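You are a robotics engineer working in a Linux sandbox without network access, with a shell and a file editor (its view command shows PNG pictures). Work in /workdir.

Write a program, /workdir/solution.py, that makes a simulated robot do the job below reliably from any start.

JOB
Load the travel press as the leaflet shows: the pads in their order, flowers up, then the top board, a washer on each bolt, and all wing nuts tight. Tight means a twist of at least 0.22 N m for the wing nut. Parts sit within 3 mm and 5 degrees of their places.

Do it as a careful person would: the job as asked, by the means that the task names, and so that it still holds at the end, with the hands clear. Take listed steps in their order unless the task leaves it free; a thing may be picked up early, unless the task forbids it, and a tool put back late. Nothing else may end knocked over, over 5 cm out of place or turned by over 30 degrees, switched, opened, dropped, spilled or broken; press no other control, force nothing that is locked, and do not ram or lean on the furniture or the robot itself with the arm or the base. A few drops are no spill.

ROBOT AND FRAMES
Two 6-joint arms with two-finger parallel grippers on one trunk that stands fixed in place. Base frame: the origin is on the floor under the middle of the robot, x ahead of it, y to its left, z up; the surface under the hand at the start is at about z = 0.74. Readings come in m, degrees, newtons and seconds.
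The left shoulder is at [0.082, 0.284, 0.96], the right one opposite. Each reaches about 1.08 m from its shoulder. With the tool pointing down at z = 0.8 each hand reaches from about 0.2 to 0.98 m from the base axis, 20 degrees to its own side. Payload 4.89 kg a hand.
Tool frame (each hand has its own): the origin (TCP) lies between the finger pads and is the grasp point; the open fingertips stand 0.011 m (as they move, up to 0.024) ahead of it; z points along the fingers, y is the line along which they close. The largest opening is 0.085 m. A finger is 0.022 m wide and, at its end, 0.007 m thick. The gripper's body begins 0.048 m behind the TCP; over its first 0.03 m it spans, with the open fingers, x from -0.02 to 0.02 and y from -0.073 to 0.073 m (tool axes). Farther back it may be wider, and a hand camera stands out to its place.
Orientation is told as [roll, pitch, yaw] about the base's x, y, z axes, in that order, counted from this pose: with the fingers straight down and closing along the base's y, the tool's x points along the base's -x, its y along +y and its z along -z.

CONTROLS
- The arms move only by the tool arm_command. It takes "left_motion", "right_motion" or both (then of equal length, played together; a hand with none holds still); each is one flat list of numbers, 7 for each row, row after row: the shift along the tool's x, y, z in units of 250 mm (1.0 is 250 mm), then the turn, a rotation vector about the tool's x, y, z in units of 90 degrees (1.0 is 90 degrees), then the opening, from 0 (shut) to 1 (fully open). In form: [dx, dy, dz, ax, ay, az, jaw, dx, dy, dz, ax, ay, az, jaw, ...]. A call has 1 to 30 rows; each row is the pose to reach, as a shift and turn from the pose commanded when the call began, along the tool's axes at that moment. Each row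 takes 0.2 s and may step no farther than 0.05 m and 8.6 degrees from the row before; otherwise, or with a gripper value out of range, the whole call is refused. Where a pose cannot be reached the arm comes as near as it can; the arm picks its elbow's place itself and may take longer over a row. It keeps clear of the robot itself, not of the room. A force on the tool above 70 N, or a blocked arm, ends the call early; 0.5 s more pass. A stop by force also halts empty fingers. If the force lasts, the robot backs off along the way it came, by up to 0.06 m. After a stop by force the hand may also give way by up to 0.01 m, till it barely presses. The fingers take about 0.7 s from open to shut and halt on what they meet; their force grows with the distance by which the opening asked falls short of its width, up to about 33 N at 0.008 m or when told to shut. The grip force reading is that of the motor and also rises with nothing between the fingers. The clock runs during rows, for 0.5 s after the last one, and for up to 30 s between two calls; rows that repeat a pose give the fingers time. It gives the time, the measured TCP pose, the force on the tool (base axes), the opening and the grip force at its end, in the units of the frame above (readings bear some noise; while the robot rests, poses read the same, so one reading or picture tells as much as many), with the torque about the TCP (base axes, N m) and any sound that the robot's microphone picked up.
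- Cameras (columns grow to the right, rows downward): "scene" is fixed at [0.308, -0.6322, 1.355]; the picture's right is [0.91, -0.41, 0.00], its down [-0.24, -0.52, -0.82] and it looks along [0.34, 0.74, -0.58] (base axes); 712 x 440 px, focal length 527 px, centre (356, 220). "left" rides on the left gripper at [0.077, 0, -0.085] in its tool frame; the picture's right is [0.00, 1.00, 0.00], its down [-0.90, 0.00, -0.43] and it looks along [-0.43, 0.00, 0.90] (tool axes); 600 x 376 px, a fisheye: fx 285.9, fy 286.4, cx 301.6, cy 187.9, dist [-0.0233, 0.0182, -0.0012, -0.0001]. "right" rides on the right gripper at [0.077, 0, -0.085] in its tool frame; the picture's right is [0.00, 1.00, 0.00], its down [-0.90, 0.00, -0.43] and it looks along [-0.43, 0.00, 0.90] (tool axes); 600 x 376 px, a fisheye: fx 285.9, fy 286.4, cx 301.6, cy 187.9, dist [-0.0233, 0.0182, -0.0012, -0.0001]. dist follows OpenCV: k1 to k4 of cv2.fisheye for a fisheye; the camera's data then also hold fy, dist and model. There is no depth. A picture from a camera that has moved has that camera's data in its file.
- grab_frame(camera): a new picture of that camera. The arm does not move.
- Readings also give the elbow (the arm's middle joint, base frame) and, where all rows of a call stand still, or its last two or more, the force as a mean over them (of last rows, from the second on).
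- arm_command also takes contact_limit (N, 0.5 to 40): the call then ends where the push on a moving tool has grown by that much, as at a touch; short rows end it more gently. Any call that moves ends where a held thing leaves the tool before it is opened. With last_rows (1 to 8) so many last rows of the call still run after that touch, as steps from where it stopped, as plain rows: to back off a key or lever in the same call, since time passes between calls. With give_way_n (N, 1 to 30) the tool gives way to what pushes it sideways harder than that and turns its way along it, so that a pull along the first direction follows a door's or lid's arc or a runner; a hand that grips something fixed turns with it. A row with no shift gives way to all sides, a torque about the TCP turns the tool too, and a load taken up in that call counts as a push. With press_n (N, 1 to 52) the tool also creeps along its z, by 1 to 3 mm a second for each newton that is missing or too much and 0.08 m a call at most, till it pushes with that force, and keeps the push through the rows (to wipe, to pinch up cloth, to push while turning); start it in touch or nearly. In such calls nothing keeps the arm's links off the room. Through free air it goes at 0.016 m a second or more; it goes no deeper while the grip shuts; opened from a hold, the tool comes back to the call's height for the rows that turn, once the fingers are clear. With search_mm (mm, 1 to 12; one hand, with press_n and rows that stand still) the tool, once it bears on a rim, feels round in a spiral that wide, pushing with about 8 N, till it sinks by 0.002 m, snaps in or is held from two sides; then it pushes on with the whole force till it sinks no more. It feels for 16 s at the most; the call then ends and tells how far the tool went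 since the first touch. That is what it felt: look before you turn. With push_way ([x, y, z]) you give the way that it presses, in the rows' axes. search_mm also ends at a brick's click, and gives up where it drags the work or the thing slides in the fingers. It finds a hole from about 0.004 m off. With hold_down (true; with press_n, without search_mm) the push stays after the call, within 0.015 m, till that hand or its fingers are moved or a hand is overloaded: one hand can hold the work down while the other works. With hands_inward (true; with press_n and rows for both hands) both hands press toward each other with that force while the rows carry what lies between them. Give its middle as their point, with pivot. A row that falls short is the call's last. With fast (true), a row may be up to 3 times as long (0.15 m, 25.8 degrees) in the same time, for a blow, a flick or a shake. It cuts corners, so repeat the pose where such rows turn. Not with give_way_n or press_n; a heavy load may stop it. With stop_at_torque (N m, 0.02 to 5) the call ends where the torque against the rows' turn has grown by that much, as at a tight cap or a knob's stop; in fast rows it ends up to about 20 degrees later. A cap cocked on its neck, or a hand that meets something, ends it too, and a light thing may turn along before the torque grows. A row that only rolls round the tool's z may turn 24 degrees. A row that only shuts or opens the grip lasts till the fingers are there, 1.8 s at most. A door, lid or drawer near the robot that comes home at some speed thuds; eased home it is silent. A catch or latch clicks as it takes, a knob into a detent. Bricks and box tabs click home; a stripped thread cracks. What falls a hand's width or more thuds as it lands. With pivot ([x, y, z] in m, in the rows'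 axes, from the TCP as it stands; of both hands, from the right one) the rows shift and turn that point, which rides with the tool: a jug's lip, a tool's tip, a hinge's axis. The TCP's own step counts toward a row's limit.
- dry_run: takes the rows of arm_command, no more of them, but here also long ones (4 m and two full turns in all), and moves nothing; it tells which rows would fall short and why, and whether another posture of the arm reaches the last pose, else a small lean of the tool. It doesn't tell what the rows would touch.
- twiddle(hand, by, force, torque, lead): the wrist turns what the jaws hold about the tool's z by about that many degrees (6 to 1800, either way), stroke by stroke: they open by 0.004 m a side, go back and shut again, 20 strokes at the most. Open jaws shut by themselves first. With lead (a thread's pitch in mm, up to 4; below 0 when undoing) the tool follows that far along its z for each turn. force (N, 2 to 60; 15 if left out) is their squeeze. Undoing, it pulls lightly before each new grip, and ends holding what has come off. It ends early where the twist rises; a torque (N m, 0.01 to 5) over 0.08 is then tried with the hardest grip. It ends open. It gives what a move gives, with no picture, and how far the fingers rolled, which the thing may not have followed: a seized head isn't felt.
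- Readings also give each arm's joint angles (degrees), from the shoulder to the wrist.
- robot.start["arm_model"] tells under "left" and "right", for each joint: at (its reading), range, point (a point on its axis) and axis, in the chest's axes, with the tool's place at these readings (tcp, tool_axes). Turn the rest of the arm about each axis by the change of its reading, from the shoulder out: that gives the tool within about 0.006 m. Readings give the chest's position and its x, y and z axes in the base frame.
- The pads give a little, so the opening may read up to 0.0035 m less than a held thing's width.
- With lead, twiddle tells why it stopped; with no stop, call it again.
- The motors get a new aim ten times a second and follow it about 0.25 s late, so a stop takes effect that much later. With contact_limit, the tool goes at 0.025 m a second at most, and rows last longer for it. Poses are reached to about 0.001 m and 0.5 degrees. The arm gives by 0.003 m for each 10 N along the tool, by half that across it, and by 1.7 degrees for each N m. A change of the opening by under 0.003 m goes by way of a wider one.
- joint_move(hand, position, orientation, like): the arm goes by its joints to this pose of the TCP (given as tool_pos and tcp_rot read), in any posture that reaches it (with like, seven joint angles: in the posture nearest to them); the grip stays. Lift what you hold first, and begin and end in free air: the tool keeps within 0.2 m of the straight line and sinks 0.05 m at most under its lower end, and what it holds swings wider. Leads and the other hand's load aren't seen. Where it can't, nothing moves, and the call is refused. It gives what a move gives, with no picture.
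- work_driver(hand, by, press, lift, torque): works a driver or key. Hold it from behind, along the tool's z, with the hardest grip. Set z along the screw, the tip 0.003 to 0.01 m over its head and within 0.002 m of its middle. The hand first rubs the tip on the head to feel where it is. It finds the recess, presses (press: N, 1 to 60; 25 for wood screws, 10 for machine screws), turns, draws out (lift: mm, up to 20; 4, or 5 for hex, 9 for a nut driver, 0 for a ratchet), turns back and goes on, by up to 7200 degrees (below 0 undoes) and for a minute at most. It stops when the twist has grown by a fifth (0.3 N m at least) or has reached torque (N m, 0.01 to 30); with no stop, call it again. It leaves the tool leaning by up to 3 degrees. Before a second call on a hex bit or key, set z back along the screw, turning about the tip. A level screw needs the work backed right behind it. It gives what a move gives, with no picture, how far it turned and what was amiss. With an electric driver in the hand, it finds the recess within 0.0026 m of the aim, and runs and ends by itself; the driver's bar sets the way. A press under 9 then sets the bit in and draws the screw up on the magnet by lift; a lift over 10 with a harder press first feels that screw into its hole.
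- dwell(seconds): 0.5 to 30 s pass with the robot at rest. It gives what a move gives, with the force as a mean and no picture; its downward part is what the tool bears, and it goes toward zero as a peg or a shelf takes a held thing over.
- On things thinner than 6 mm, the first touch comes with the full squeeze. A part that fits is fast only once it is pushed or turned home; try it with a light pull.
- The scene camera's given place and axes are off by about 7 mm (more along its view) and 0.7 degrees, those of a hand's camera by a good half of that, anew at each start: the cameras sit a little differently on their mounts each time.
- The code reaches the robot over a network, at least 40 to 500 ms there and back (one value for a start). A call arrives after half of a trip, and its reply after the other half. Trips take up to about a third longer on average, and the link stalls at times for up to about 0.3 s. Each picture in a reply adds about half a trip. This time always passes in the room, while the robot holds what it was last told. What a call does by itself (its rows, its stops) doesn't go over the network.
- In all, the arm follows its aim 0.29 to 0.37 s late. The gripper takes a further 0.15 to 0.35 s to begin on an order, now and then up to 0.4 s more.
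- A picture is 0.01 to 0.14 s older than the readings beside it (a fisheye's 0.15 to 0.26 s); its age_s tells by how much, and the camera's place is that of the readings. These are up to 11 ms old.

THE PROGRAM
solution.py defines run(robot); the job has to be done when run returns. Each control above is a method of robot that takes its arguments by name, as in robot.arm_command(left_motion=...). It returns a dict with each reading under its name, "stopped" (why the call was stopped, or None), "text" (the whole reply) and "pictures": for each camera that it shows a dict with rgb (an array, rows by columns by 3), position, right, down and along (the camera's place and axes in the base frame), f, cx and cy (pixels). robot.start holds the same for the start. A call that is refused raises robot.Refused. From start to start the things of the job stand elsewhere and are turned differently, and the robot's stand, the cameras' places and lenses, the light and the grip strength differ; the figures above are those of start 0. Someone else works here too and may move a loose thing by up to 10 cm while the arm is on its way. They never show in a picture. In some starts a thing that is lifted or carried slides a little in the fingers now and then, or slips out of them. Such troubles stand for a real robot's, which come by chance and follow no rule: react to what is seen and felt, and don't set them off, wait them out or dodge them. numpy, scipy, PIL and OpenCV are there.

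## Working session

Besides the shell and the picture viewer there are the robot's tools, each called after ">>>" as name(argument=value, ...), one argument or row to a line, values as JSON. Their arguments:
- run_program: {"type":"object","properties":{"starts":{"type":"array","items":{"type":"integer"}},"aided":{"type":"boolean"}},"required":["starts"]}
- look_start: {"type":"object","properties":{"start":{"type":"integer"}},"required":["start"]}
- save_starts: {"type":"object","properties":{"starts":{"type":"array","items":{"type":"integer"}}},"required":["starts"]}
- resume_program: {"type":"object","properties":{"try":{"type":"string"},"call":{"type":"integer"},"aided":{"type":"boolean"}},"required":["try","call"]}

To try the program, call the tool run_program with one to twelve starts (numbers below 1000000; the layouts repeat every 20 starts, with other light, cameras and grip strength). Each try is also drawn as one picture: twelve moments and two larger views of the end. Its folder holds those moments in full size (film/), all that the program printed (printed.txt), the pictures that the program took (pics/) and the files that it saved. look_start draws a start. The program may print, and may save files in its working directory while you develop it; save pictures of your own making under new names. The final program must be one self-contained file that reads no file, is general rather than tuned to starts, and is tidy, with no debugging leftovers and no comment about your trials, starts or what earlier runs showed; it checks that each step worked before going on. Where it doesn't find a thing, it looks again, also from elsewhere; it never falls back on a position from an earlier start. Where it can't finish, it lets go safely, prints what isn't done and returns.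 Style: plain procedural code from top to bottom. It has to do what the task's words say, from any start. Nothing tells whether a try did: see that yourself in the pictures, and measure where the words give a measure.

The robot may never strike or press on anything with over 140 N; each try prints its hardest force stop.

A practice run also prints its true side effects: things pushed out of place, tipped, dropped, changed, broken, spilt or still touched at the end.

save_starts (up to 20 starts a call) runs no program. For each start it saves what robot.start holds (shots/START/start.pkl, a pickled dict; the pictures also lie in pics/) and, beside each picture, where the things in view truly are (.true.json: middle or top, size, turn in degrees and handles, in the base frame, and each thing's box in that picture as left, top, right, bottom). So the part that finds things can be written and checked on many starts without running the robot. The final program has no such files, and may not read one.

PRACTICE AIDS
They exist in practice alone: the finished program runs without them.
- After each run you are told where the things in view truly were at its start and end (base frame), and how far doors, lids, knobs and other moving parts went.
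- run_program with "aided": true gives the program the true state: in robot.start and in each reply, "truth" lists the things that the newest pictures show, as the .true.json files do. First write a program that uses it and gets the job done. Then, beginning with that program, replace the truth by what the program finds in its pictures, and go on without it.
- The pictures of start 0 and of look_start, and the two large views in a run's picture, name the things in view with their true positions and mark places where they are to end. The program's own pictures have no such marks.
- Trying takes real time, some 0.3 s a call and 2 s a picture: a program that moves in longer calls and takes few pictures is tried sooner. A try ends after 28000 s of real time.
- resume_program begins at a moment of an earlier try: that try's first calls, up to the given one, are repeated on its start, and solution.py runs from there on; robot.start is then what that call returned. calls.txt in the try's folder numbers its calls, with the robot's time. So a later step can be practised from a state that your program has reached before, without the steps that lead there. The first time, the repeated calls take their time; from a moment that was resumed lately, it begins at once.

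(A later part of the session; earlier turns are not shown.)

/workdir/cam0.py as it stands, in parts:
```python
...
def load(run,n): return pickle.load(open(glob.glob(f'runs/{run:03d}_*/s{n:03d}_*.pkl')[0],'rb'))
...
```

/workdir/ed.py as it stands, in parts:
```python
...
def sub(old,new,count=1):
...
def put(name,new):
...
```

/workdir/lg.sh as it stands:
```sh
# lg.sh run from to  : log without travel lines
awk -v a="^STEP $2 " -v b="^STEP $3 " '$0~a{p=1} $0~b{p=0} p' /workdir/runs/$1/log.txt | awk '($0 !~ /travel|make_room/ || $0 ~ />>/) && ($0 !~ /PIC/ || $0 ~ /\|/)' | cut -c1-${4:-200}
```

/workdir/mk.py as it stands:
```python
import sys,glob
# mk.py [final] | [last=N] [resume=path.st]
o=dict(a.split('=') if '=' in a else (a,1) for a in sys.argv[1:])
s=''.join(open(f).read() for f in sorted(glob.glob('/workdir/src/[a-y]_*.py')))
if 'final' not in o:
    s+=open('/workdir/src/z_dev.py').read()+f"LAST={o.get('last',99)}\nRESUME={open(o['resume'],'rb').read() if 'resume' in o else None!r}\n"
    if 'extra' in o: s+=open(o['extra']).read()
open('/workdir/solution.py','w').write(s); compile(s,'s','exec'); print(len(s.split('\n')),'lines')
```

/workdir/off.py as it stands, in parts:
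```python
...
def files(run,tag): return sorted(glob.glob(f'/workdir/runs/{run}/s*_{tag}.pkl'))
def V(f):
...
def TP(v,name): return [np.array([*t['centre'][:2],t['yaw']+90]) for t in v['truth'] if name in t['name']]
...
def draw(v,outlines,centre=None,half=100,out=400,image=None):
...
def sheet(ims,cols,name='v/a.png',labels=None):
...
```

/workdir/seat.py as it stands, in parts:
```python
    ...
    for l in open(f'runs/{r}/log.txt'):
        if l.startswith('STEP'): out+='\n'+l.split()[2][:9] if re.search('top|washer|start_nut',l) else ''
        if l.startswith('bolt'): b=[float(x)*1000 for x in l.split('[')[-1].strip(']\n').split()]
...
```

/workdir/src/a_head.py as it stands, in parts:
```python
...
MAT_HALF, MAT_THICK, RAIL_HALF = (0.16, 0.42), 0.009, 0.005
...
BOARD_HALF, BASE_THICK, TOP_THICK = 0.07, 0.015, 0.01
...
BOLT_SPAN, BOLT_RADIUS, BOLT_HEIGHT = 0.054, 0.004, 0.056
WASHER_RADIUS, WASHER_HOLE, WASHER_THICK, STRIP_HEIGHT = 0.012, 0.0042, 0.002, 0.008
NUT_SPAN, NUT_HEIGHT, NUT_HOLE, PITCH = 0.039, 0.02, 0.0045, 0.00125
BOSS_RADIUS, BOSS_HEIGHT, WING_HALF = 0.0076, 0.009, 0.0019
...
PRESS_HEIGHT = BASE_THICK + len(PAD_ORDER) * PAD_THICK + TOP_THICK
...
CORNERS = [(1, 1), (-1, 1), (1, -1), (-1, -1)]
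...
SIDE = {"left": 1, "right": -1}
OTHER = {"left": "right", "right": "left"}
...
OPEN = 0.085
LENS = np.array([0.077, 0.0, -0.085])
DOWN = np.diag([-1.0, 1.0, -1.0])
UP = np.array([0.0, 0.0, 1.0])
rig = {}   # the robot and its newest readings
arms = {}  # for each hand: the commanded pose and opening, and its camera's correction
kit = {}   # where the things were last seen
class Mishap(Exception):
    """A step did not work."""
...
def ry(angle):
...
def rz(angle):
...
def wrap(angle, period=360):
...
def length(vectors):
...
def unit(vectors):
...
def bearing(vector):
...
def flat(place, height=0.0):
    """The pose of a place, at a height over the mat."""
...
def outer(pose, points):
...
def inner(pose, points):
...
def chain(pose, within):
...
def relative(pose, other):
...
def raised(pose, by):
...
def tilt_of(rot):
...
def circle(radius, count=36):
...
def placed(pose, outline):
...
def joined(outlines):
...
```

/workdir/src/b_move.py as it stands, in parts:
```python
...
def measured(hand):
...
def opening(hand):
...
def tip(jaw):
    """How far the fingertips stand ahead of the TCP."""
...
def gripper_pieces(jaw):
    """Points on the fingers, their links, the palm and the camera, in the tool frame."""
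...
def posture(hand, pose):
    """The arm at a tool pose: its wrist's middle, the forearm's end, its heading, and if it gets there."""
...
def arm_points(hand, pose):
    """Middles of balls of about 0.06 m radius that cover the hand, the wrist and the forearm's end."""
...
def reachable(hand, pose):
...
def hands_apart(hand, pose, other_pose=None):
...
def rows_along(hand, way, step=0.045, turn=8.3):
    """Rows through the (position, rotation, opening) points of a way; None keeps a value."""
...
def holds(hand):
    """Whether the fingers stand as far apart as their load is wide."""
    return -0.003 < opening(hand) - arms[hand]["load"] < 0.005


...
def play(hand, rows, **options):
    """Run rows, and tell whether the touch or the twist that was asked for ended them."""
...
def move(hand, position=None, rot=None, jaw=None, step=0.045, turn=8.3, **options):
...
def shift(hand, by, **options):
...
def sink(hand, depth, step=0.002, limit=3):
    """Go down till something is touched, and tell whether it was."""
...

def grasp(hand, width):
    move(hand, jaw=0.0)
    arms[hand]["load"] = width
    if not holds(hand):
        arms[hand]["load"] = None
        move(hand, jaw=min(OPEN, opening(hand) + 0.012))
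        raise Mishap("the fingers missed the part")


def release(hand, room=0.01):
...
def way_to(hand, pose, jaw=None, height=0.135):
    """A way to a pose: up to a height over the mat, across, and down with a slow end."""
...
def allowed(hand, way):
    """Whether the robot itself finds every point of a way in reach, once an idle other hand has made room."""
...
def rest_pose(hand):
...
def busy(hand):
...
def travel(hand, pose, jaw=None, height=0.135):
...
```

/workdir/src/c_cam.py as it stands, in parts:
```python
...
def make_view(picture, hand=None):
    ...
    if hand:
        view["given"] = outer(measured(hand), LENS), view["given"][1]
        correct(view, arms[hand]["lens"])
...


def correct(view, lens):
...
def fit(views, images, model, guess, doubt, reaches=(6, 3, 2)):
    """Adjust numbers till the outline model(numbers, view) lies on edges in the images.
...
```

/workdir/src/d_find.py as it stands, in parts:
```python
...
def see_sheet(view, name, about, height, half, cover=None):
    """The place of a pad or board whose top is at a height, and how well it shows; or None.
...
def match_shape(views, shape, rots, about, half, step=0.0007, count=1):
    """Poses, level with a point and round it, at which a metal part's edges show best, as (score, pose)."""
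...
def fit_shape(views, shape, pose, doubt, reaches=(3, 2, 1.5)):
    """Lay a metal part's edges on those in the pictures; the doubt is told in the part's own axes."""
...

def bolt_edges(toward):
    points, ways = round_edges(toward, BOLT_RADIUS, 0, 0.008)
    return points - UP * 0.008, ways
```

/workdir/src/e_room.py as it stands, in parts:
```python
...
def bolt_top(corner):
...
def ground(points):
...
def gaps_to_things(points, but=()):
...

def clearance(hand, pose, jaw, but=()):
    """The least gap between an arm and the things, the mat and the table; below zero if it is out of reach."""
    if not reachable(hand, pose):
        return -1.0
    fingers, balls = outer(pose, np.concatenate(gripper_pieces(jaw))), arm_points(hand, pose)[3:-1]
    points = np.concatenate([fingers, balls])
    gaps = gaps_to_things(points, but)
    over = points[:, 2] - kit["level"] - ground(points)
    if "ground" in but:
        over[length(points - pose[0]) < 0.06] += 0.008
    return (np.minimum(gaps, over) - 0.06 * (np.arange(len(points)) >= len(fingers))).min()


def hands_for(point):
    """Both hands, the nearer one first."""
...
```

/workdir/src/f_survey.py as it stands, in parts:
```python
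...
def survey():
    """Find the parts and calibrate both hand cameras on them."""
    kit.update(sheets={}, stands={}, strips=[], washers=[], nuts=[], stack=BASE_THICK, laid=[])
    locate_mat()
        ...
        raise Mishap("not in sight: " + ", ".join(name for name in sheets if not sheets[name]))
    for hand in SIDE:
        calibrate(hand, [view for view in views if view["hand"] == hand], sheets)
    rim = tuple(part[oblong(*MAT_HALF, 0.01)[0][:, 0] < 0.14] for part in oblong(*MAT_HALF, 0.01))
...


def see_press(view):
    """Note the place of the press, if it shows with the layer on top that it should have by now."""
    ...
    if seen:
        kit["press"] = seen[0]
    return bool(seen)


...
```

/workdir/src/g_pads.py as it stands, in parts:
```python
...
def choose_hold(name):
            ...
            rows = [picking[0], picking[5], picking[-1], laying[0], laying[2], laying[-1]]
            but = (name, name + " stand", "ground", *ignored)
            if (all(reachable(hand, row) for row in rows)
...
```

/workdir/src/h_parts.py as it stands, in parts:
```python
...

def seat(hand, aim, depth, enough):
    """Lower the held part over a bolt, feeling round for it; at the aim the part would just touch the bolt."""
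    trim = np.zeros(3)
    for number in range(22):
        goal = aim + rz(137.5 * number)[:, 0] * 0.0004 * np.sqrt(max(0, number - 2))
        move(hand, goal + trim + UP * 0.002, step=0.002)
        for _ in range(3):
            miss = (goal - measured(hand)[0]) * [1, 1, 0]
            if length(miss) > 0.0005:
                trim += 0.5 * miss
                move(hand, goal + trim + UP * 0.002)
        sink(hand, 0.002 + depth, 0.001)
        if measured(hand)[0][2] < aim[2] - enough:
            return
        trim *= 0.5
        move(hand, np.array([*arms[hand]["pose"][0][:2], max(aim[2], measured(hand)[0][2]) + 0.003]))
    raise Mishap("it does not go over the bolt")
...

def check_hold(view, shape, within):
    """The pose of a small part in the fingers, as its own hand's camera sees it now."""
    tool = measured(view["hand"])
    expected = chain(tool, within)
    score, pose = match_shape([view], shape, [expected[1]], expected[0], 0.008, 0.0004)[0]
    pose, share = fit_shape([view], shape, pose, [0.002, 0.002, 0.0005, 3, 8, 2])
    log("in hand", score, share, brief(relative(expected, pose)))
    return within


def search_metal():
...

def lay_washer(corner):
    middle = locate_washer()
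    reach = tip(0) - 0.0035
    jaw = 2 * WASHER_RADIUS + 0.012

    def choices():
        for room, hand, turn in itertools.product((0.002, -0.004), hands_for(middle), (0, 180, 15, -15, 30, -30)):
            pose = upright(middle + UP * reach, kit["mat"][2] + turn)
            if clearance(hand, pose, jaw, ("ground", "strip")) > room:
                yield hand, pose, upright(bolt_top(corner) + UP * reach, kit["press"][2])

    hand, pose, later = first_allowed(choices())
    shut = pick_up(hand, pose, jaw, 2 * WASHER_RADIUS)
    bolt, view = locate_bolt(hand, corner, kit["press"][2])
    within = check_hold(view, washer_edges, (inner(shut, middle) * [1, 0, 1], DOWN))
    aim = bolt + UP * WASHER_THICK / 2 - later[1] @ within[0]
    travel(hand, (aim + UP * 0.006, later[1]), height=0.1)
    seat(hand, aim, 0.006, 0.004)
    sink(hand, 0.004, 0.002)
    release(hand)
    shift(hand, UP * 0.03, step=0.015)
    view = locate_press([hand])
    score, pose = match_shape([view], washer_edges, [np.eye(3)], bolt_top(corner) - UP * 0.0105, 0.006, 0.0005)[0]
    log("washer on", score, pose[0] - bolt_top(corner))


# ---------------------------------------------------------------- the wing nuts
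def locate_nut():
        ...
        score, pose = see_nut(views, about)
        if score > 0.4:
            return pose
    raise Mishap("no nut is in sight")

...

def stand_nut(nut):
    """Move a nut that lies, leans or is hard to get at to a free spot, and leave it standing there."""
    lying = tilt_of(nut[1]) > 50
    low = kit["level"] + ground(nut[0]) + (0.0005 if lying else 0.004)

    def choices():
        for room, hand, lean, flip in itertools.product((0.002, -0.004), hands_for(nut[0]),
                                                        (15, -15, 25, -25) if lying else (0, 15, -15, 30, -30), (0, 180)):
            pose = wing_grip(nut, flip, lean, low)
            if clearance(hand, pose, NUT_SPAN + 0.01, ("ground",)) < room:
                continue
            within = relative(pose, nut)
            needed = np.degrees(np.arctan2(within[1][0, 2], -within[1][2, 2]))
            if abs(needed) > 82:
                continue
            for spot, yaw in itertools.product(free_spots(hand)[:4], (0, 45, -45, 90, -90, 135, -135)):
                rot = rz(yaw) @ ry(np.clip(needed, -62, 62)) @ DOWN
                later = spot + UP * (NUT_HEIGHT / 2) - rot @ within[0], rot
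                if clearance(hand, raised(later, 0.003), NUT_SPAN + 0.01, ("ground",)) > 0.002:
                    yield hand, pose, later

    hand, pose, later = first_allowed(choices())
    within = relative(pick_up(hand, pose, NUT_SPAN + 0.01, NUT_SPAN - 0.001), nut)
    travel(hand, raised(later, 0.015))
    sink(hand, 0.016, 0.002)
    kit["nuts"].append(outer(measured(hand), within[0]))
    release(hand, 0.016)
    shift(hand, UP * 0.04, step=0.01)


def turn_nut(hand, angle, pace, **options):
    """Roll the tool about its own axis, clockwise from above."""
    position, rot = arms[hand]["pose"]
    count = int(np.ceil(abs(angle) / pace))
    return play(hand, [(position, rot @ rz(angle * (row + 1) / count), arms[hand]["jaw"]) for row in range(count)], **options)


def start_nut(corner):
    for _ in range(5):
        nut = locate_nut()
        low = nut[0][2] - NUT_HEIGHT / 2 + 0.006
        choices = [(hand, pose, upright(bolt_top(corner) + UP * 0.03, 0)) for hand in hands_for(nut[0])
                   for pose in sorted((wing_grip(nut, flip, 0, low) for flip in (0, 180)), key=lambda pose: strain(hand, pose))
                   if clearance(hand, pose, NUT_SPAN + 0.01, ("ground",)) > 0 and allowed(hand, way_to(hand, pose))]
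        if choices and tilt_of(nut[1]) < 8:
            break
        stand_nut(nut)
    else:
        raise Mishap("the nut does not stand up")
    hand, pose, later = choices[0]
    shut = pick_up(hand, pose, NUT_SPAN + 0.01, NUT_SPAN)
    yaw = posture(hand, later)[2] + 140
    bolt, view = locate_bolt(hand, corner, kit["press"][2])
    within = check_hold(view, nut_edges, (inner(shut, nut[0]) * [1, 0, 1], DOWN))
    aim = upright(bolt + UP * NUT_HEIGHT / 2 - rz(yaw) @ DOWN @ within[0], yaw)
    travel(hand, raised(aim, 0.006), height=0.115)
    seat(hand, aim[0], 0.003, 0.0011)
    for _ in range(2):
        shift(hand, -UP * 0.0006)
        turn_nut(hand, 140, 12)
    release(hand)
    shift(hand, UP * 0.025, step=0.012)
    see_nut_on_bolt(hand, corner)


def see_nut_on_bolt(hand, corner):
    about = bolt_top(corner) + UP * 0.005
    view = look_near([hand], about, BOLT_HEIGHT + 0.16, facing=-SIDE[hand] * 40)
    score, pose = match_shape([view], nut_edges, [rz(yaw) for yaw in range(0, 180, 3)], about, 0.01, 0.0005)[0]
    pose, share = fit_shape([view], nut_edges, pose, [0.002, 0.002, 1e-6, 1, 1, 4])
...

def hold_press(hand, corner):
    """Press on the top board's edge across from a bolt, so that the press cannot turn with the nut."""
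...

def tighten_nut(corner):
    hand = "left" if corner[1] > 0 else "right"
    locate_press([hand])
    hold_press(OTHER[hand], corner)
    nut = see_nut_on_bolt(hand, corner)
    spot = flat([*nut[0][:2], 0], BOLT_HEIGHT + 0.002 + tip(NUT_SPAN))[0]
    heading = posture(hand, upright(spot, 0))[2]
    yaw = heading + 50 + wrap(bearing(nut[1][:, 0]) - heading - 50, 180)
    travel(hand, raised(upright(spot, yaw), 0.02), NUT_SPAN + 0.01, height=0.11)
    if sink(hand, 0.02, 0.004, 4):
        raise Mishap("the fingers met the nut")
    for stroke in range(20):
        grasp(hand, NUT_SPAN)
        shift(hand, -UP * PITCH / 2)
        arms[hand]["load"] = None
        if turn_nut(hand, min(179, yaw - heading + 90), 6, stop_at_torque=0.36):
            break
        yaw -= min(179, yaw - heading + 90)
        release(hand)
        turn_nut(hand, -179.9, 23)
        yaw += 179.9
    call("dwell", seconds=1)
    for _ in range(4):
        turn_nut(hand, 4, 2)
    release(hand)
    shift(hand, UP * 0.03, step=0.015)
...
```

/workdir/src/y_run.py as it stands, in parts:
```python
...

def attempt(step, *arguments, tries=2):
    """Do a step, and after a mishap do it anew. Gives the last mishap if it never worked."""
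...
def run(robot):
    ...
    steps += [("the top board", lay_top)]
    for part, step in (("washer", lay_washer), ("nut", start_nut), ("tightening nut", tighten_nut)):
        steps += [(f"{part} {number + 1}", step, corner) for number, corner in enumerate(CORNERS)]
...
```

```bash
cd /workdir && python - <<'E'
from ed import *
sub('''view["given"] = outer(measured(hand), LENS), view["given"][1]''','''view["given"] = chain(measured(hand), (LENS, ry(-25.5) @ rz(90)))''')
E
python t5.py | head -12 | sed 's/off.*inhand/inhand/'
```

```text
007_start0 left err [-0.29 -0.04] base [-0.08 -0.11] inhand y []
007_start0 right err [-0.17 -0.2 ] base [ 0.05 -0.19] inhand y [-0.02 -0.27 -0.25 -0.1 ]
007_start3 left err [-0.34  0.09] base [0.06 0.17] inhand y []
007_start3 right err [-0.05  0.31] base [-0.02  0.28] inhand y [ 0.06 -0.01  0.11  0.01]
007_start9 left err [-0.39 -0.07] base [-0.21 -0.03] inhand y []
007_start9 right err [-0.22 -0.25] base [-0.09 -0.24] inhand y [-0.08 -0.1   0.01]
007_start12 left err [-0.14 -0.17] base [ 0.05 -0.07] inhand y []
007_start12 right err [-0.08 -0.23] base [ 0.02 -0.08] inhand y [-0.09 -0.09 -0.02]
007_start18 left err [-0.35  0.06] base [-0.04  0.08] inhand y []
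007_start18 right err [0.18 0.16] base [0.21 0.22] inhand y [-3.63  0.17 -0.09]
014_start2 left err [-0.1  -0.02] base [-0.11  0.01] inhand y []
014_start2 right err [ 0.23 -0.29] base [0.16 0.23] inhand y [ 0.21  0.32 -0.02]
```

```bash
cd /workdir && cat > t5.py <<'E'
from off import *
run='014_start2'; h='right'
vs=[V(f) for f in files(run,h+'_survey')]
st=pickle.load(open(f'runs/{run}/step02.st','rb')); kit.update(st['kit'])
calibrate(h,vs,dict(kit['sheets'],base=(kit['press'],.015))); lens=arms[h]['lens'].copy()
ims=[]
F=files(run,'locate_bolt')
for f in [F[1],F[3],F[5],files(run,'right_locate_press')[-8],files(run,'right_locate_press')[-3]]:
    v=V(f); correct(v,lens)
    for c in CORNERS:
        p=(bolt_top(c),np.eye(3))
        for k in (0,1): ims.append(draw(v,[placed(p,bolt_edges(unit(v['pose'][0]-p[0])))][:k]+[(np.zeros((1,3)),0)],p[0],24,160))
sheet(ims,8)
E
python t5.py
```

```text
(no output)
```

View /workdir/v/a.png

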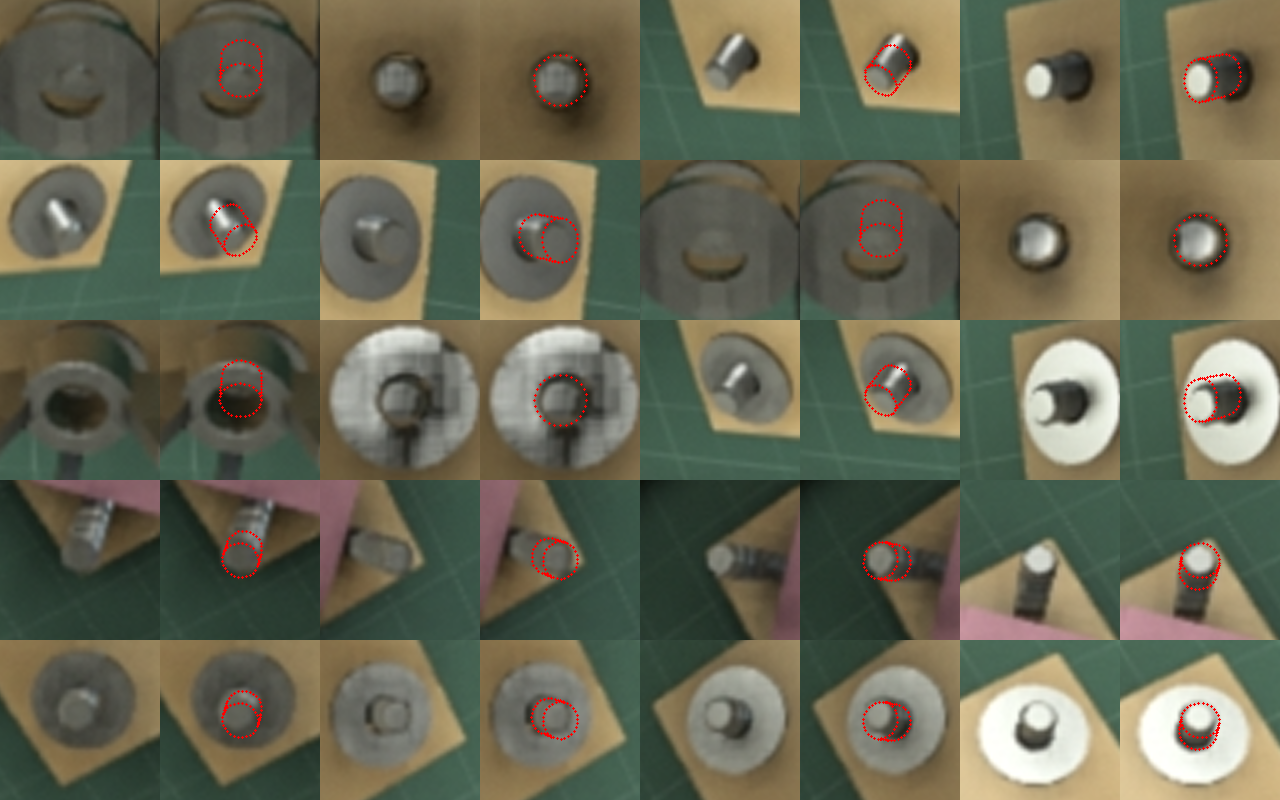

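```bash
cd /workdir && sh lg.sh 014_start2 14 15 150 | sed 's/start_nut//' | grep -v "=" | head -20; python - <<'E'
from ed import *
put('bolt_edges','''
def bolt_edges(toward):
    """The edges of a bolt's tapered end that show in a direction, with its top at the origin."""
    edges = [circle(0.003, 16)]
    if length(toward[:2]) > 0.2:
        line = np.linspace(-0.002, -0.009, 10)[:, None] * UP
        edges += [(line + side * (0.0033 - 0.04 * line[:, 2:]) * unit(np.cross(UP, toward)), line * 0 + UP) for side in (1, -1)]
    return joined(edges)
''')
sub('''def see_press(view):''','''def see_bolts(view, place):
    """The place of the bolts that stand out of the top board, told by their washers where they have one."""
    edges = []
    for corner in CORNERS:
        end = np.array([*np.multiply(corner, BOLT_SPAN), BOLT_HEIGHT])
        if corner in kit["washered"]:
            edges.append(placed((end + UP * (PRESS_HEIGHT + 0.001 - BOLT_HEIGHT), np.eye(3)), circle(WASHER_RADIUS, 60)))
        else:
            edges.append(placed((end, np.eye(3)), bolt_edges(unit(inner(flat(place), view["pose"][0]) - end))))
    numbers, share = fit([view], [view["image"]], lambda n, view: placed(flat(n, n[3]), joined(edges)),
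                         [*place, 0], [0.001, 0.001, 0.6, 0.001], (3, 2, 1.5))
    return numbers[:3] if share > 0.4 else place


def see_press(view):''')
sub('''        kit["press"] = seen[0]
    return bool(seen)''','''        kit["press"] = see_bolts(view, seen[0]) if name == "top" else seen[0]
    return bool(seen)''')
sub("stack=BASE_THICK, laid=[])","stack=BASE_THICK, laid=[], washered=[])")
E
cat > t5.py <<'E'
from off import *
run='014_start2'; h='right'
vs=[V(f) for f in files(run,h+'_survey')]
st=pickle.load(open(f'runs/{run}/step02.st','rb')); kit.update(st['kit'])
calibrate(h,vs,dict(kit['sheets'],base=(kit['press'],.015))); lens=arms[h]['lens'].copy()
for f in sorted(files(run,'right_locate_bolt')+files(run,'right_locate_press')):
    v=V(f); correct(v,lens)
    if 'top' not in kit['laid']: continue
    W=[np.array(t['centre']) for t in v['truth'] if t['name']=='washer' and .79<t['centre'][2]<.797]
    kit['washered']=[c for c in CORNERS if any(length((bolt_top(c)-w)[:2])<.01 for w in W)]
    s=see_sheet(v,'top',kit['press'],kit['stack'],.12)
    T=TP(v,'base')
    print(f[-24:],len(W),s and s[0]*[1e3,1e3,1],s and see_bolts(v,s[0])*[1e3,1e3,1],T and T[0]*[1e3,1e3,1])
E
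python t5.py
```

```text
STEP 14  ((1, -1),) call 566
581 DRY /allowed left hand would fall short: row 19, 20, 21, 22 (row 19: the arm would meet the other arm; short by 0.038 m and 4.0 degrees; 
586 973.6 /pick_up/sink r [374.4,-256.2,770.1] [0.0,0.2,84.6] [0.2,-0.3,0.7] T 0.03 o 49.0 0.1 >> TOUCH 
587 974.7 /pick_up r [374.3,-256.1,771.2] [0.0,0.2,84.6] [1.0,0.3,-0.1] T 0.01 o 49.0 0.1  
588 975.9 /pick_up r [374.3,-256.1,771.2] [0.0,0.2,84.6] [-0.2,-0.1,0.2] T 0.0 o 42.8 0.0  
589 976.9 /pick_up r [374.5,-256.1,770.9] [-0.2,0.2,84.6] [0.5,0.3,4.5] T -0.01 o 43.4 0.2  
590 978.0 /pick_up r [375.0,-256.0,770.4] [-0.6,0.2,84.6] [0.1,-1.1,9.7] T -0.01 o 43.3 1.7  
591 979.0 /pick_up r [375.1,-256.0,770.1] [-0.9,0.1,84.6] [1.9,-0.6,12.0] T -0.03 o 44.2 2.2  
592 981.1 /pick_up/grasp r [375.8,-256.5,771.2] [-1.0,0.1,84.5] [1.5,-0.3,14.1] T -0.05 o 38.6 32.2  | wing[376,-257,751]175,3
593 982.7 /pick_up r [374.1,-256.4,795.8] [0.0,0.2,84.6] [0.2,0.6,-0.4] T -0.01 o 38.6 31.8  | wing[374,-257,776]175,2
bolt 0.844611644744873 0.6428571428571429 [-0.0014  0.0018  0.    ] [0.6052 0.0194 0.805 ]
in hand 0.40138545632362366 0.689873417721519 [[-0.0008, 0.0005, 0.0016], [-1.4, 0.9, 0.8]]
599 998.4 /seat r [605.3,19.7,838.7] [-0.1,0.0,167.6] [0.1,-0.3,-0.3] T 0.01 o 38.6 32.3  | wing[606,20,819]-102,2
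600 1000.4 /seat/sink r [605.4,19.7,835.1] [-0.1,0.0,167.6] [0.0,-0.9,-0.2] T -0.03 o 38.6 32.6 >> TOUCH | wing[606,20,815]-102,2
601 1001.4  r [605.7,19.8,834.2] [0.3,0.0,167.6] [2.4,-2.3,-0.7] T 0.05 o 38.6 31.9  | pink[552,75,774]-92,0 white[552,74,781]-91,0 top[553,7
602 1004.6 /turn_nut r [605.9,19.3,834.5] [0.1,0.0,27.8] [-0.3,-0.9,-3.3] T 0.02 o 38.6 31.8  | white[552,74,782]-91,0 top[552,73,800]-90,0 w
603 1005.7  r [606.1,19.2,833.9] [0.2,0.0,27.9] [0.9,-1.1,-1.9] T 0.04 o 38.6 31.5  | wing[606,19,813]119,0
604 1008.9 /turn_nut r [605.7,19.3,833.1] [0.2,0.0,-112.3] [-1.0,0.1,-3.4] T 0.01 o 38.6 31.4  | green[552,76,766]-90,0 yello[552,76,770]-91,
605 1010.4 /release r [605.8,19.1,834.1] [0.2,0.0,-112.3] [0.2,0.0,-0.2] T 0.0 o 48.9 0.0  
606 1011.8  r [605.2,20.1,858.5] [0.2,0.0,-112.3] [-0.5,-0.3,0.6] T 0.01 o 48.9 0.0  
5_right_locate_press.pkl 0 [552.49  70.33   0.24] [552.08  70.13  -0.05] [552.  70.   0.]
37_right_locate_bolt.pkl 0 None None [552.  70.   0.]
8_right_locate_press.pkl 1 [552.23  70.4    0.19] [551.62  70.21   0.05] [552.  70.   0.]
40_right_locate_bolt.pkl 1 [552.42  70.34   0.27] [552.12  70.43   0.15] [552.  70.   0.]
1_right_locate_press.pkl 2 [552.39  70.39   0.18] [551.83  70.66  -0.24] [552.  70.   0.]
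43_right_locate_bolt.pkl 2 [552.18  70.52   0.24] [551.79  69.8    0.31] [552.  70.   0.]
4_right_locate_press.pkl 3 [552.26  70.5    0.23] [551.96  70.54  -0.09] [552.  70.   0.]
46_right_locate_bolt.pkl 3 [552.65  70.85   0.24] [552.88  71.05   0.32] [552.  70.   0.]
7_right_locate_press.pkl 4 [552.59  70.79   0.21] [552.19  70.41   0.09] [552.  70.   0.]
51_right_locate_bolt.pkl 4 None None [552.  70.   0.]
56_right_locate_bolt.pkl 4 [553.72  72.56   0.61] [553.    72.38   1.09] [553.  71.   1.]
61_right_locate_bolt.pkl 4 None None [552.  73.  -1.]
4_right_locate_press.pkl 4 [554.18  75.91   0.12] [553.41  75.08   0.1 ] [553.  75.   0.]
6_right_locate_press.pkl 4 [553.75  77.18  -1.09] [552.98  76.51  -0.98] [553.  77.  -1.]
```

```bash
cd /workdir && python - <<'E'
from ed import *
put('clearance','''
def clearance(hand, pose, jaw, but=()):
    """The least gap between an arm and the things; below zero if it is out of reach or in the mat or the table."""
    if not reachable(hand, pose):
        return -1.0
    fingers, balls = outer(pose, np.concatenate(gripper_pieces(jaw))), arm_points(hand, pose)[3:-1]
    points = np.concatenate([fingers, balls])
    radius = 0.06 * (np.arange(len(points)) >= len(fingers))
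    if (points[:, 2] - radius < kit["level"] + ground(points)).any():
        return -1.0
    return (gaps_to_things(points, but) - radius).min()
''')
sub('''but = (name, name + " stand", "ground", *ignored)''','''but = (name, name + " stand", *ignored)''')
put('grasp','''
def grasp(hand, width):
    """Shut the fingers on a part of a given width, or with None on whatever is there."""
    move(hand, jaw=0.0)
    arms[hand]["load"] = width or max(opening(hand), 0.005)
    if not holds(hand):
        release(hand)
        raise Mishap("the fingers missed the part")
''')
sub('''def grasp(hand, width):''','''def centre(hand, point):
    """Take out the sideways miss that the joints' friction leaves."""
    for _ in range(3):
        miss = (point - measured(hand)[0]) * [1, 1, 0]
        if length(miss) > 0.001:
            shift(hand, 0.7 * miss)


def grasp(hand, width):''')
put('pick_up','''
def come_down(hand, pose, jaw):
    """Bring the open fingers down round a part."""
    travel(hand, raised(pose, 0.022), jaw, 0.12)
    centre(hand, pose[0])
    if sink(hand, 0.022, 0.004, 4):
        if measured(hand)[0][2] > pose[0][2] + 0.003:
            raise Mishap("the fingers met something on the way down")
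        shift(hand, UP * 0.0005)


def pick_up(hand, pose, jaw, width):
    """Take a part at a tool pose and lift it clear. Gives the pose at which the fingers shut."""
    come_down(hand, pose, jaw)
    centre(hand, pose[0])
    grasp(hand, width)
    shut = measured(hand)
    shift(hand, UP * 0.03, step=0.01)
    return shut
''')
put('seat','''
def seat(hand, aim, depth, enough):
    """Lower the held part over a bolt, feeling round for it; at the aim the part would just touch the bolt."""
    centre(hand, aim)
    trim = (arms[hand]["pose"][0] - aim) * [1, 1, 0]
    for number in range(24):
        goal = aim + rz(137.5 * number)[:, 0] * 0.00045 * np.sqrt(max(0, number - 1))
        if number:
            above = [0, 0, max(aim[2], measured(hand)[0][2]) + 0.002]
            play(hand, rows_along(hand, [(spot * [1, 1, 0] + above, None, None) for spot in (arms[hand]["pose"][0], goal + trim)]))
        sink(hand, arms[hand]["pose"][0][2] - aim[2] + depth, 0.0012)
        if measured(hand)[0][2] < aim[2] - enough:
            return
        trim += 0.4 * (goal - measured(hand)[0]) * [1, 1, 0]
    raise Mishap("it does not go over the bolt")
''')
put('locate_bolt','''
def locate_bolt(hand, corner):
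    """The top of a bolt, and the picture in which it was found."""
    view = locate_press([hand], height=0.22, facing=kit["press"][2])
    return bolt_top(corner), view
''')
put('locate_press','''
def locate_press(hands, avoid=(), height=0.25, facing=None):
    """Look at the press from right above, and give that picture."""
    facing = -SIDE[hands[0]] * 60 if facing is None else facing
    for more in (0, 0.08, 0, 0.03):
        before = kit["press"]
        view = look_near(hands, before, height + more, facing=facing, lean=15, avoid=avoid)
        if see_press(view) and length(kit["press"][:2] - before[:2]) < 0.02:
            return view
    raise Mishap("the press does not look as it should")
''')
sub("height + more, facing=facing, lean=15, avoid=avoid)","height + more, facing=facing, lean=0 if busy(hands[0]) else 15, avoid=avoid)")
sub("lean=0 if busy(hands[0]) else 15","lean=14")
put('check_hold','''
def check_hold(view, shape, within):
    """The pose of a small part in the fingers, as its own hand's camera sees it now."""
    tool = measured(view["hand"])
    expected = chain(tool, within)
    score, pose = match_shape([view], shape, [expected[1]], expected[0], 0.008, 0.0004)[0]
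    pose, share = fit_shape([view], shape, pose, [0.002, 0.002, 1e-6, 3, 8, 2])
    log("in hand", round(score, 2), round(share, 2), brief(relative(expected, pose)), within[0])
    return within
''')
put('lay_washer','''
def lay_washer(corner):
    middle = locate_washer()
    reach = tip(0) - 0.0035
    jaw = 2 * WASHER_RADIUS + 0.012

    def choices():
        for room, hand, turn in itertools.product((0.002, -0.004), hands_for(middle), (0, 180, 15, -15, 30, -30)):
            pose = upright(middle + UP * reach, kit["mat"][2] + turn)
            if clearance(hand, pose, jaw, ("strip",)) > room:
                yield hand, pose, upright(bolt_top(corner) + UP * reach, kit["press"][2])

    hand, pose, later = first_allowed(choices())
    shut = pick_up(hand, pose, jaw, 2 * WASHER_RADIUS)
    bolt, view = locate_bolt(hand, corner)
    within = check_hold(view, washer_edges, (inner(shut, middle) * [1, 0, 1], DOWN))
    aim = bolt + UP * WASHER_THICK / 2 - later[1] @ within[0]
    log("aim", aim)
    travel(hand, (aim + UP * 0.004, later[1]), height=0.1)
    seat(hand, aim, 0.009, 0.004)
    release(hand)
    kit["washered"].append(corner)
    view = locate_bolt(hand, corner)[1]
    score, pose = match_shape([view], washer_edges, [np.eye(3)], bolt_top(corner) - UP * 0.0105, 0.006, 0.0005)[0]
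    log("washer on", score, pose[0] - bolt_top(corner))
''')
put('stand_nut','''
def stand_nut(nut):
    """Move a nut that lies, leans or is hard to get at to a free spot, and set it upright if there is room to."""
    lying = tilt_of(nut[1]) > 50
    low = kit["level"] + ground(nut[0]) + (0.0005 if lying else 0.004)

    def righting():
        for hand, lean, flip in itertools.product(hands_for(nut[0]), (15, -15, 25, -25) if lying else (0, 15, -15, 30, -30), (0, 180)):
            pose = wing_grip(nut, flip, lean, low)
            within = relative(pose, nut)
            needed = np.degrees(np.arctan2(within[1][0, 2], -within[1][2, 2]))
            if abs(needed) > 85 or clearance(hand, pose, NUT_SPAN + 0.01) < 0.001:
                continue
            rots = [rz(yaw) @ ry(np.clip(needed, -62, 62)) @ DOWN for yaw in (0, 45, -45, 90, -90, 135, -135)]
            laters = ((spot + UP * NUT_HEIGHT / 2 - rot @ within[0], rot) for spot in free_spots(hand)[:4] for rot in rots)
            laters = (later for later in laters if clearance(hand, raised(later, 0.007), NUT_SPAN + 0.016) > 0.005)
            yield from ((hand, pose, later) for later in itertools.islice(laters, 2))

    def shifting():
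        for room, hand, lean, lowest, turn, aside in itertools.product(
                (0.001, -0.005), hands_for(nut[0]), (0, -25, 25), (low, kit["level"] + 0.001), (90, -90, 0, 180), (0, 0.005, -0.005)):
            position, rot = wing_grip((nut[0], rz(bearing(nut[1][:, 1]) - 90)), turn, lean, lowest)
            pose = position + rot[:, 0] * aside * (not lean), rot
            if clearance(hand, pose, span(pose) + 0.01) > room:
                yield hand, pose, (pose[0] + free_spots(hand)[0] - flat([*nut[0][:2], 0], ground(nut[0]))[0], rot)

    def span(pose):
        return NUT_SPAN if abs(pose[1][:, 1] @ nut[1][:, 1]) > 0.7 else NUT_HEIGHT

    hand, pose, later = first_allowed(itertools.chain(itertools.islice(righting(), 10), shifting()))
    log("stand", hand, brief(pose), brief(later))
    within = relative(pick_up(hand, pose, span(pose) + 0.01, None), nut)
    travel(hand, raised(later, 0.015))
    sink(hand, 0.016, 0.002)
    kit["nuts"].append(outer(measured(hand), within[0]))
    release(hand, NUT_SPAN + 0.016 - opening(hand))
    shift(hand, UP * 0.04, step=0.01)
''')
put('turn_nut','''
def rolling(row, angle, pace=23):
    """Rows that roll the tool about its own axis, clockwise from above."""
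    count = int(np.ceil(abs(angle) / pace))
    return [(row[0], row[1] @ rz(angle * (step + 1) / count), row[2]) for step in range(count)]


def turn_nut(hand, angle, pace, **options):
    return play(hand, rolling((*arms[hand]["pose"], 0.0), angle, pace), **options)


def take_anew(hand, width):
    """Let a nut go, roll back by half a turn and shut the fingers on it again."""
    arms[hand]["load"] = None
    rows = [(*arms[hand]["pose"], NUT_SPAN + 0.011)]
    rows += rolling(rows[0], -179.9)
    play(hand, rows + [rows[-1], (*rows[-1][:2], 0.0)])
    arms[hand]["load"] = width
    if not holds(hand):
        release(hand)
        raise Mishap("the fingers lost the nut's wings")
''')
put('start_nut','''
def start_nut(corner):
    for _ in range(5):
        nut = locate_nut()
        grips = [wing_grip(nut, flip, 0, nut[0][2] + low) for low in (-0.004, 0.0015) for flip in (0, 180)]
        choices = ((hand, pose) for hand in hands_for(nut[0])
                   for pose in sorted(grips, key=lambda pose: pose[0][2] + 1e-5 * strain(hand, pose))
                   if tilt_of(nut[1]) < 8 and clearance(hand, pose, NUT_SPAN + 0.01) > 0 and allowed(hand, way_to(hand, pose)))
        hand, pose = next(choices, (None, None))
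        if hand:
            break
        stand_nut(nut)
    else:
        raise Mishap("the nut does not stand up")
    shut = pick_up(hand, pose, NUT_SPAN + 0.01, NUT_SPAN)
    bolt, view = locate_bolt(hand, corner)
    within = check_hold(view, nut_edges, (inner(shut, nut[0]) * [1, 0, 1], DOWN))
    yaw = posture(hand, upright(bolt, 0))[2] + 140
    aim = upright(bolt + UP * NUT_HEIGHT / 2 - rz(yaw) @ DOWN @ within[0], yaw)
    log("aim", aim[0])
    travel(hand, raised(aim, 0.004), height=0.115)
    seat(hand, aim[0], 0.003, 0.0011)
    for _ in range(2):
        lower = (*raised(arms[hand]["pose"], -PITCH / 2), 0.0)
        play(hand, [lower] + rolling(lower, 130, 15))
    for _ in range(8):
        take_anew(hand, NUT_SPAN)
        lower = (*raised(arms[hand]["pose"], -PITCH / 2), 0.0)
        play(hand, [lower] + rolling(lower, 179.9))
    release(hand)
    shift(hand, UP * 0.025, step=0.012)
''')
sub("about = bolt_top(corner) + UP * 0.005","about = bolt_top(corner) + UP * 0.002")
sub('''        if score > 0.4:
            return pose
    raise Mishap("no nut''','''        if score > 0.36:
            if tilt_of(pose[1]) < 8:
                pose[0][2] = min((kit["level"] + NUT_HEIGHT / 2 - drop for drop in (0, MAT_THICK)), key=lambda z: abs(z - pose[0][2]))
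            return pose
    raise Mishap("no nut''')
put('hold_press','''
def hold_press(hand):
    """Press on the top board's edge on a hand's own side, so that the press cannot turn with the far nuts."""
    side = SIDE[hand]
    working = [upright(bolt_top((x, -side)) + UP * 0.02, yaw) for x in (1, -1) for yaw in (-90, 0, 90)]

    def choices():
        spot = outer(flat(kit["press"], kit["stack"]), [0, 0.055 * side, 0])
        for lean, swing, roll in itertools.product((40, 28), (0, 30, -30, 55, -55), (90, -90)):
            rot = rz(kit["press"][2] - 90 * side + swing) @ ry(-lean) @ rz(roll * side) @ DOWN
            pose = spot + UP * 0.005 - rot[:, 2] * tip(0), rot
            if clearance(hand, pose, 0, ("press",)) > 0.004 and all(hands_apart(hand, pose, other) > 0.125 for other in working):
                yield hand, pose, pose

    _, pose, _ = first_allowed(choices())
    travel(hand, raised(pose, 0.008), 0.0)
    if not sink(hand, 0.018, 0.003, 4):
        raise Mishap("the press is not where it was seen")
    arms[hand]["pressing"] = True
    play(hand, [(*arms[hand]["pose"], 0.0)] * 5, press_n=14, hold_down=True, push_way=(-arms[hand]["pose"][1][2]).tolist())
''')
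put('tighten_nut','''
def tighten_nut(corner):
    hand = "left" if corner[1] > 0 else "right"
    if not busy(OTHER[hand]):
        let_go(hand)
        locate_press([hand])
        hold_press(OTHER[hand])
    nut = see_nut_on_bolt(hand, corner)
    spot = flat([*nut[0][:2], 0], PRESS_HEIGHT + 0.004 + tip(0))[0]
    heading = posture(hand, upright(spot, 0))[2]
    yaw = heading + 60 + wrap(bearing(nut[1][:, 1]) - heading - 60, 180)
    come_down(hand, upright(spot, yaw), 0.032)
    grasp(hand, 2 * BOSS_RADIUS)
    for stroke in range(20):
        if turn_nut(hand, 179.9 if stroke else yaw - heading + 50, 14, stop_at_torque=0.25):
            break
        take_anew(hand, 2 * BOSS_RADIUS)
    arms[hand]["load"] = None
    for _ in range(14):
        turn_nut(hand, 4, 4)
        if rig[hand + "_ft_torque"][2] > (0.42 if corner != CORNERS[-1] else 0.9):
            break
    release(hand, 0.02)
    shift(hand, UP * 0.03, step=0.015)
''')
sub('''    for hand in SIDE:
        attempt(travel, hand, rest_pose(hand), OPEN)''','''    for hand in SIDE:
        attempt(withdraw, hand)''')
sub('''def attempt(step, *arguments, tries=2):''','''def withdraw(hand):
    let_go(hand)
    travel(hand, rest_pose(hand), OPEN)


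def attempt(step, *arguments, tries=3):''')
sub('''    return -0.003 < opening(hand) - arms[hand]["load"] < 0.005''','''    return -0.003 < opening(hand) - arms[hand]["load"] < 0.006''')
E
grep -n '"ground"' src/*.py; python mk.py
```

```text
1579 lines
```

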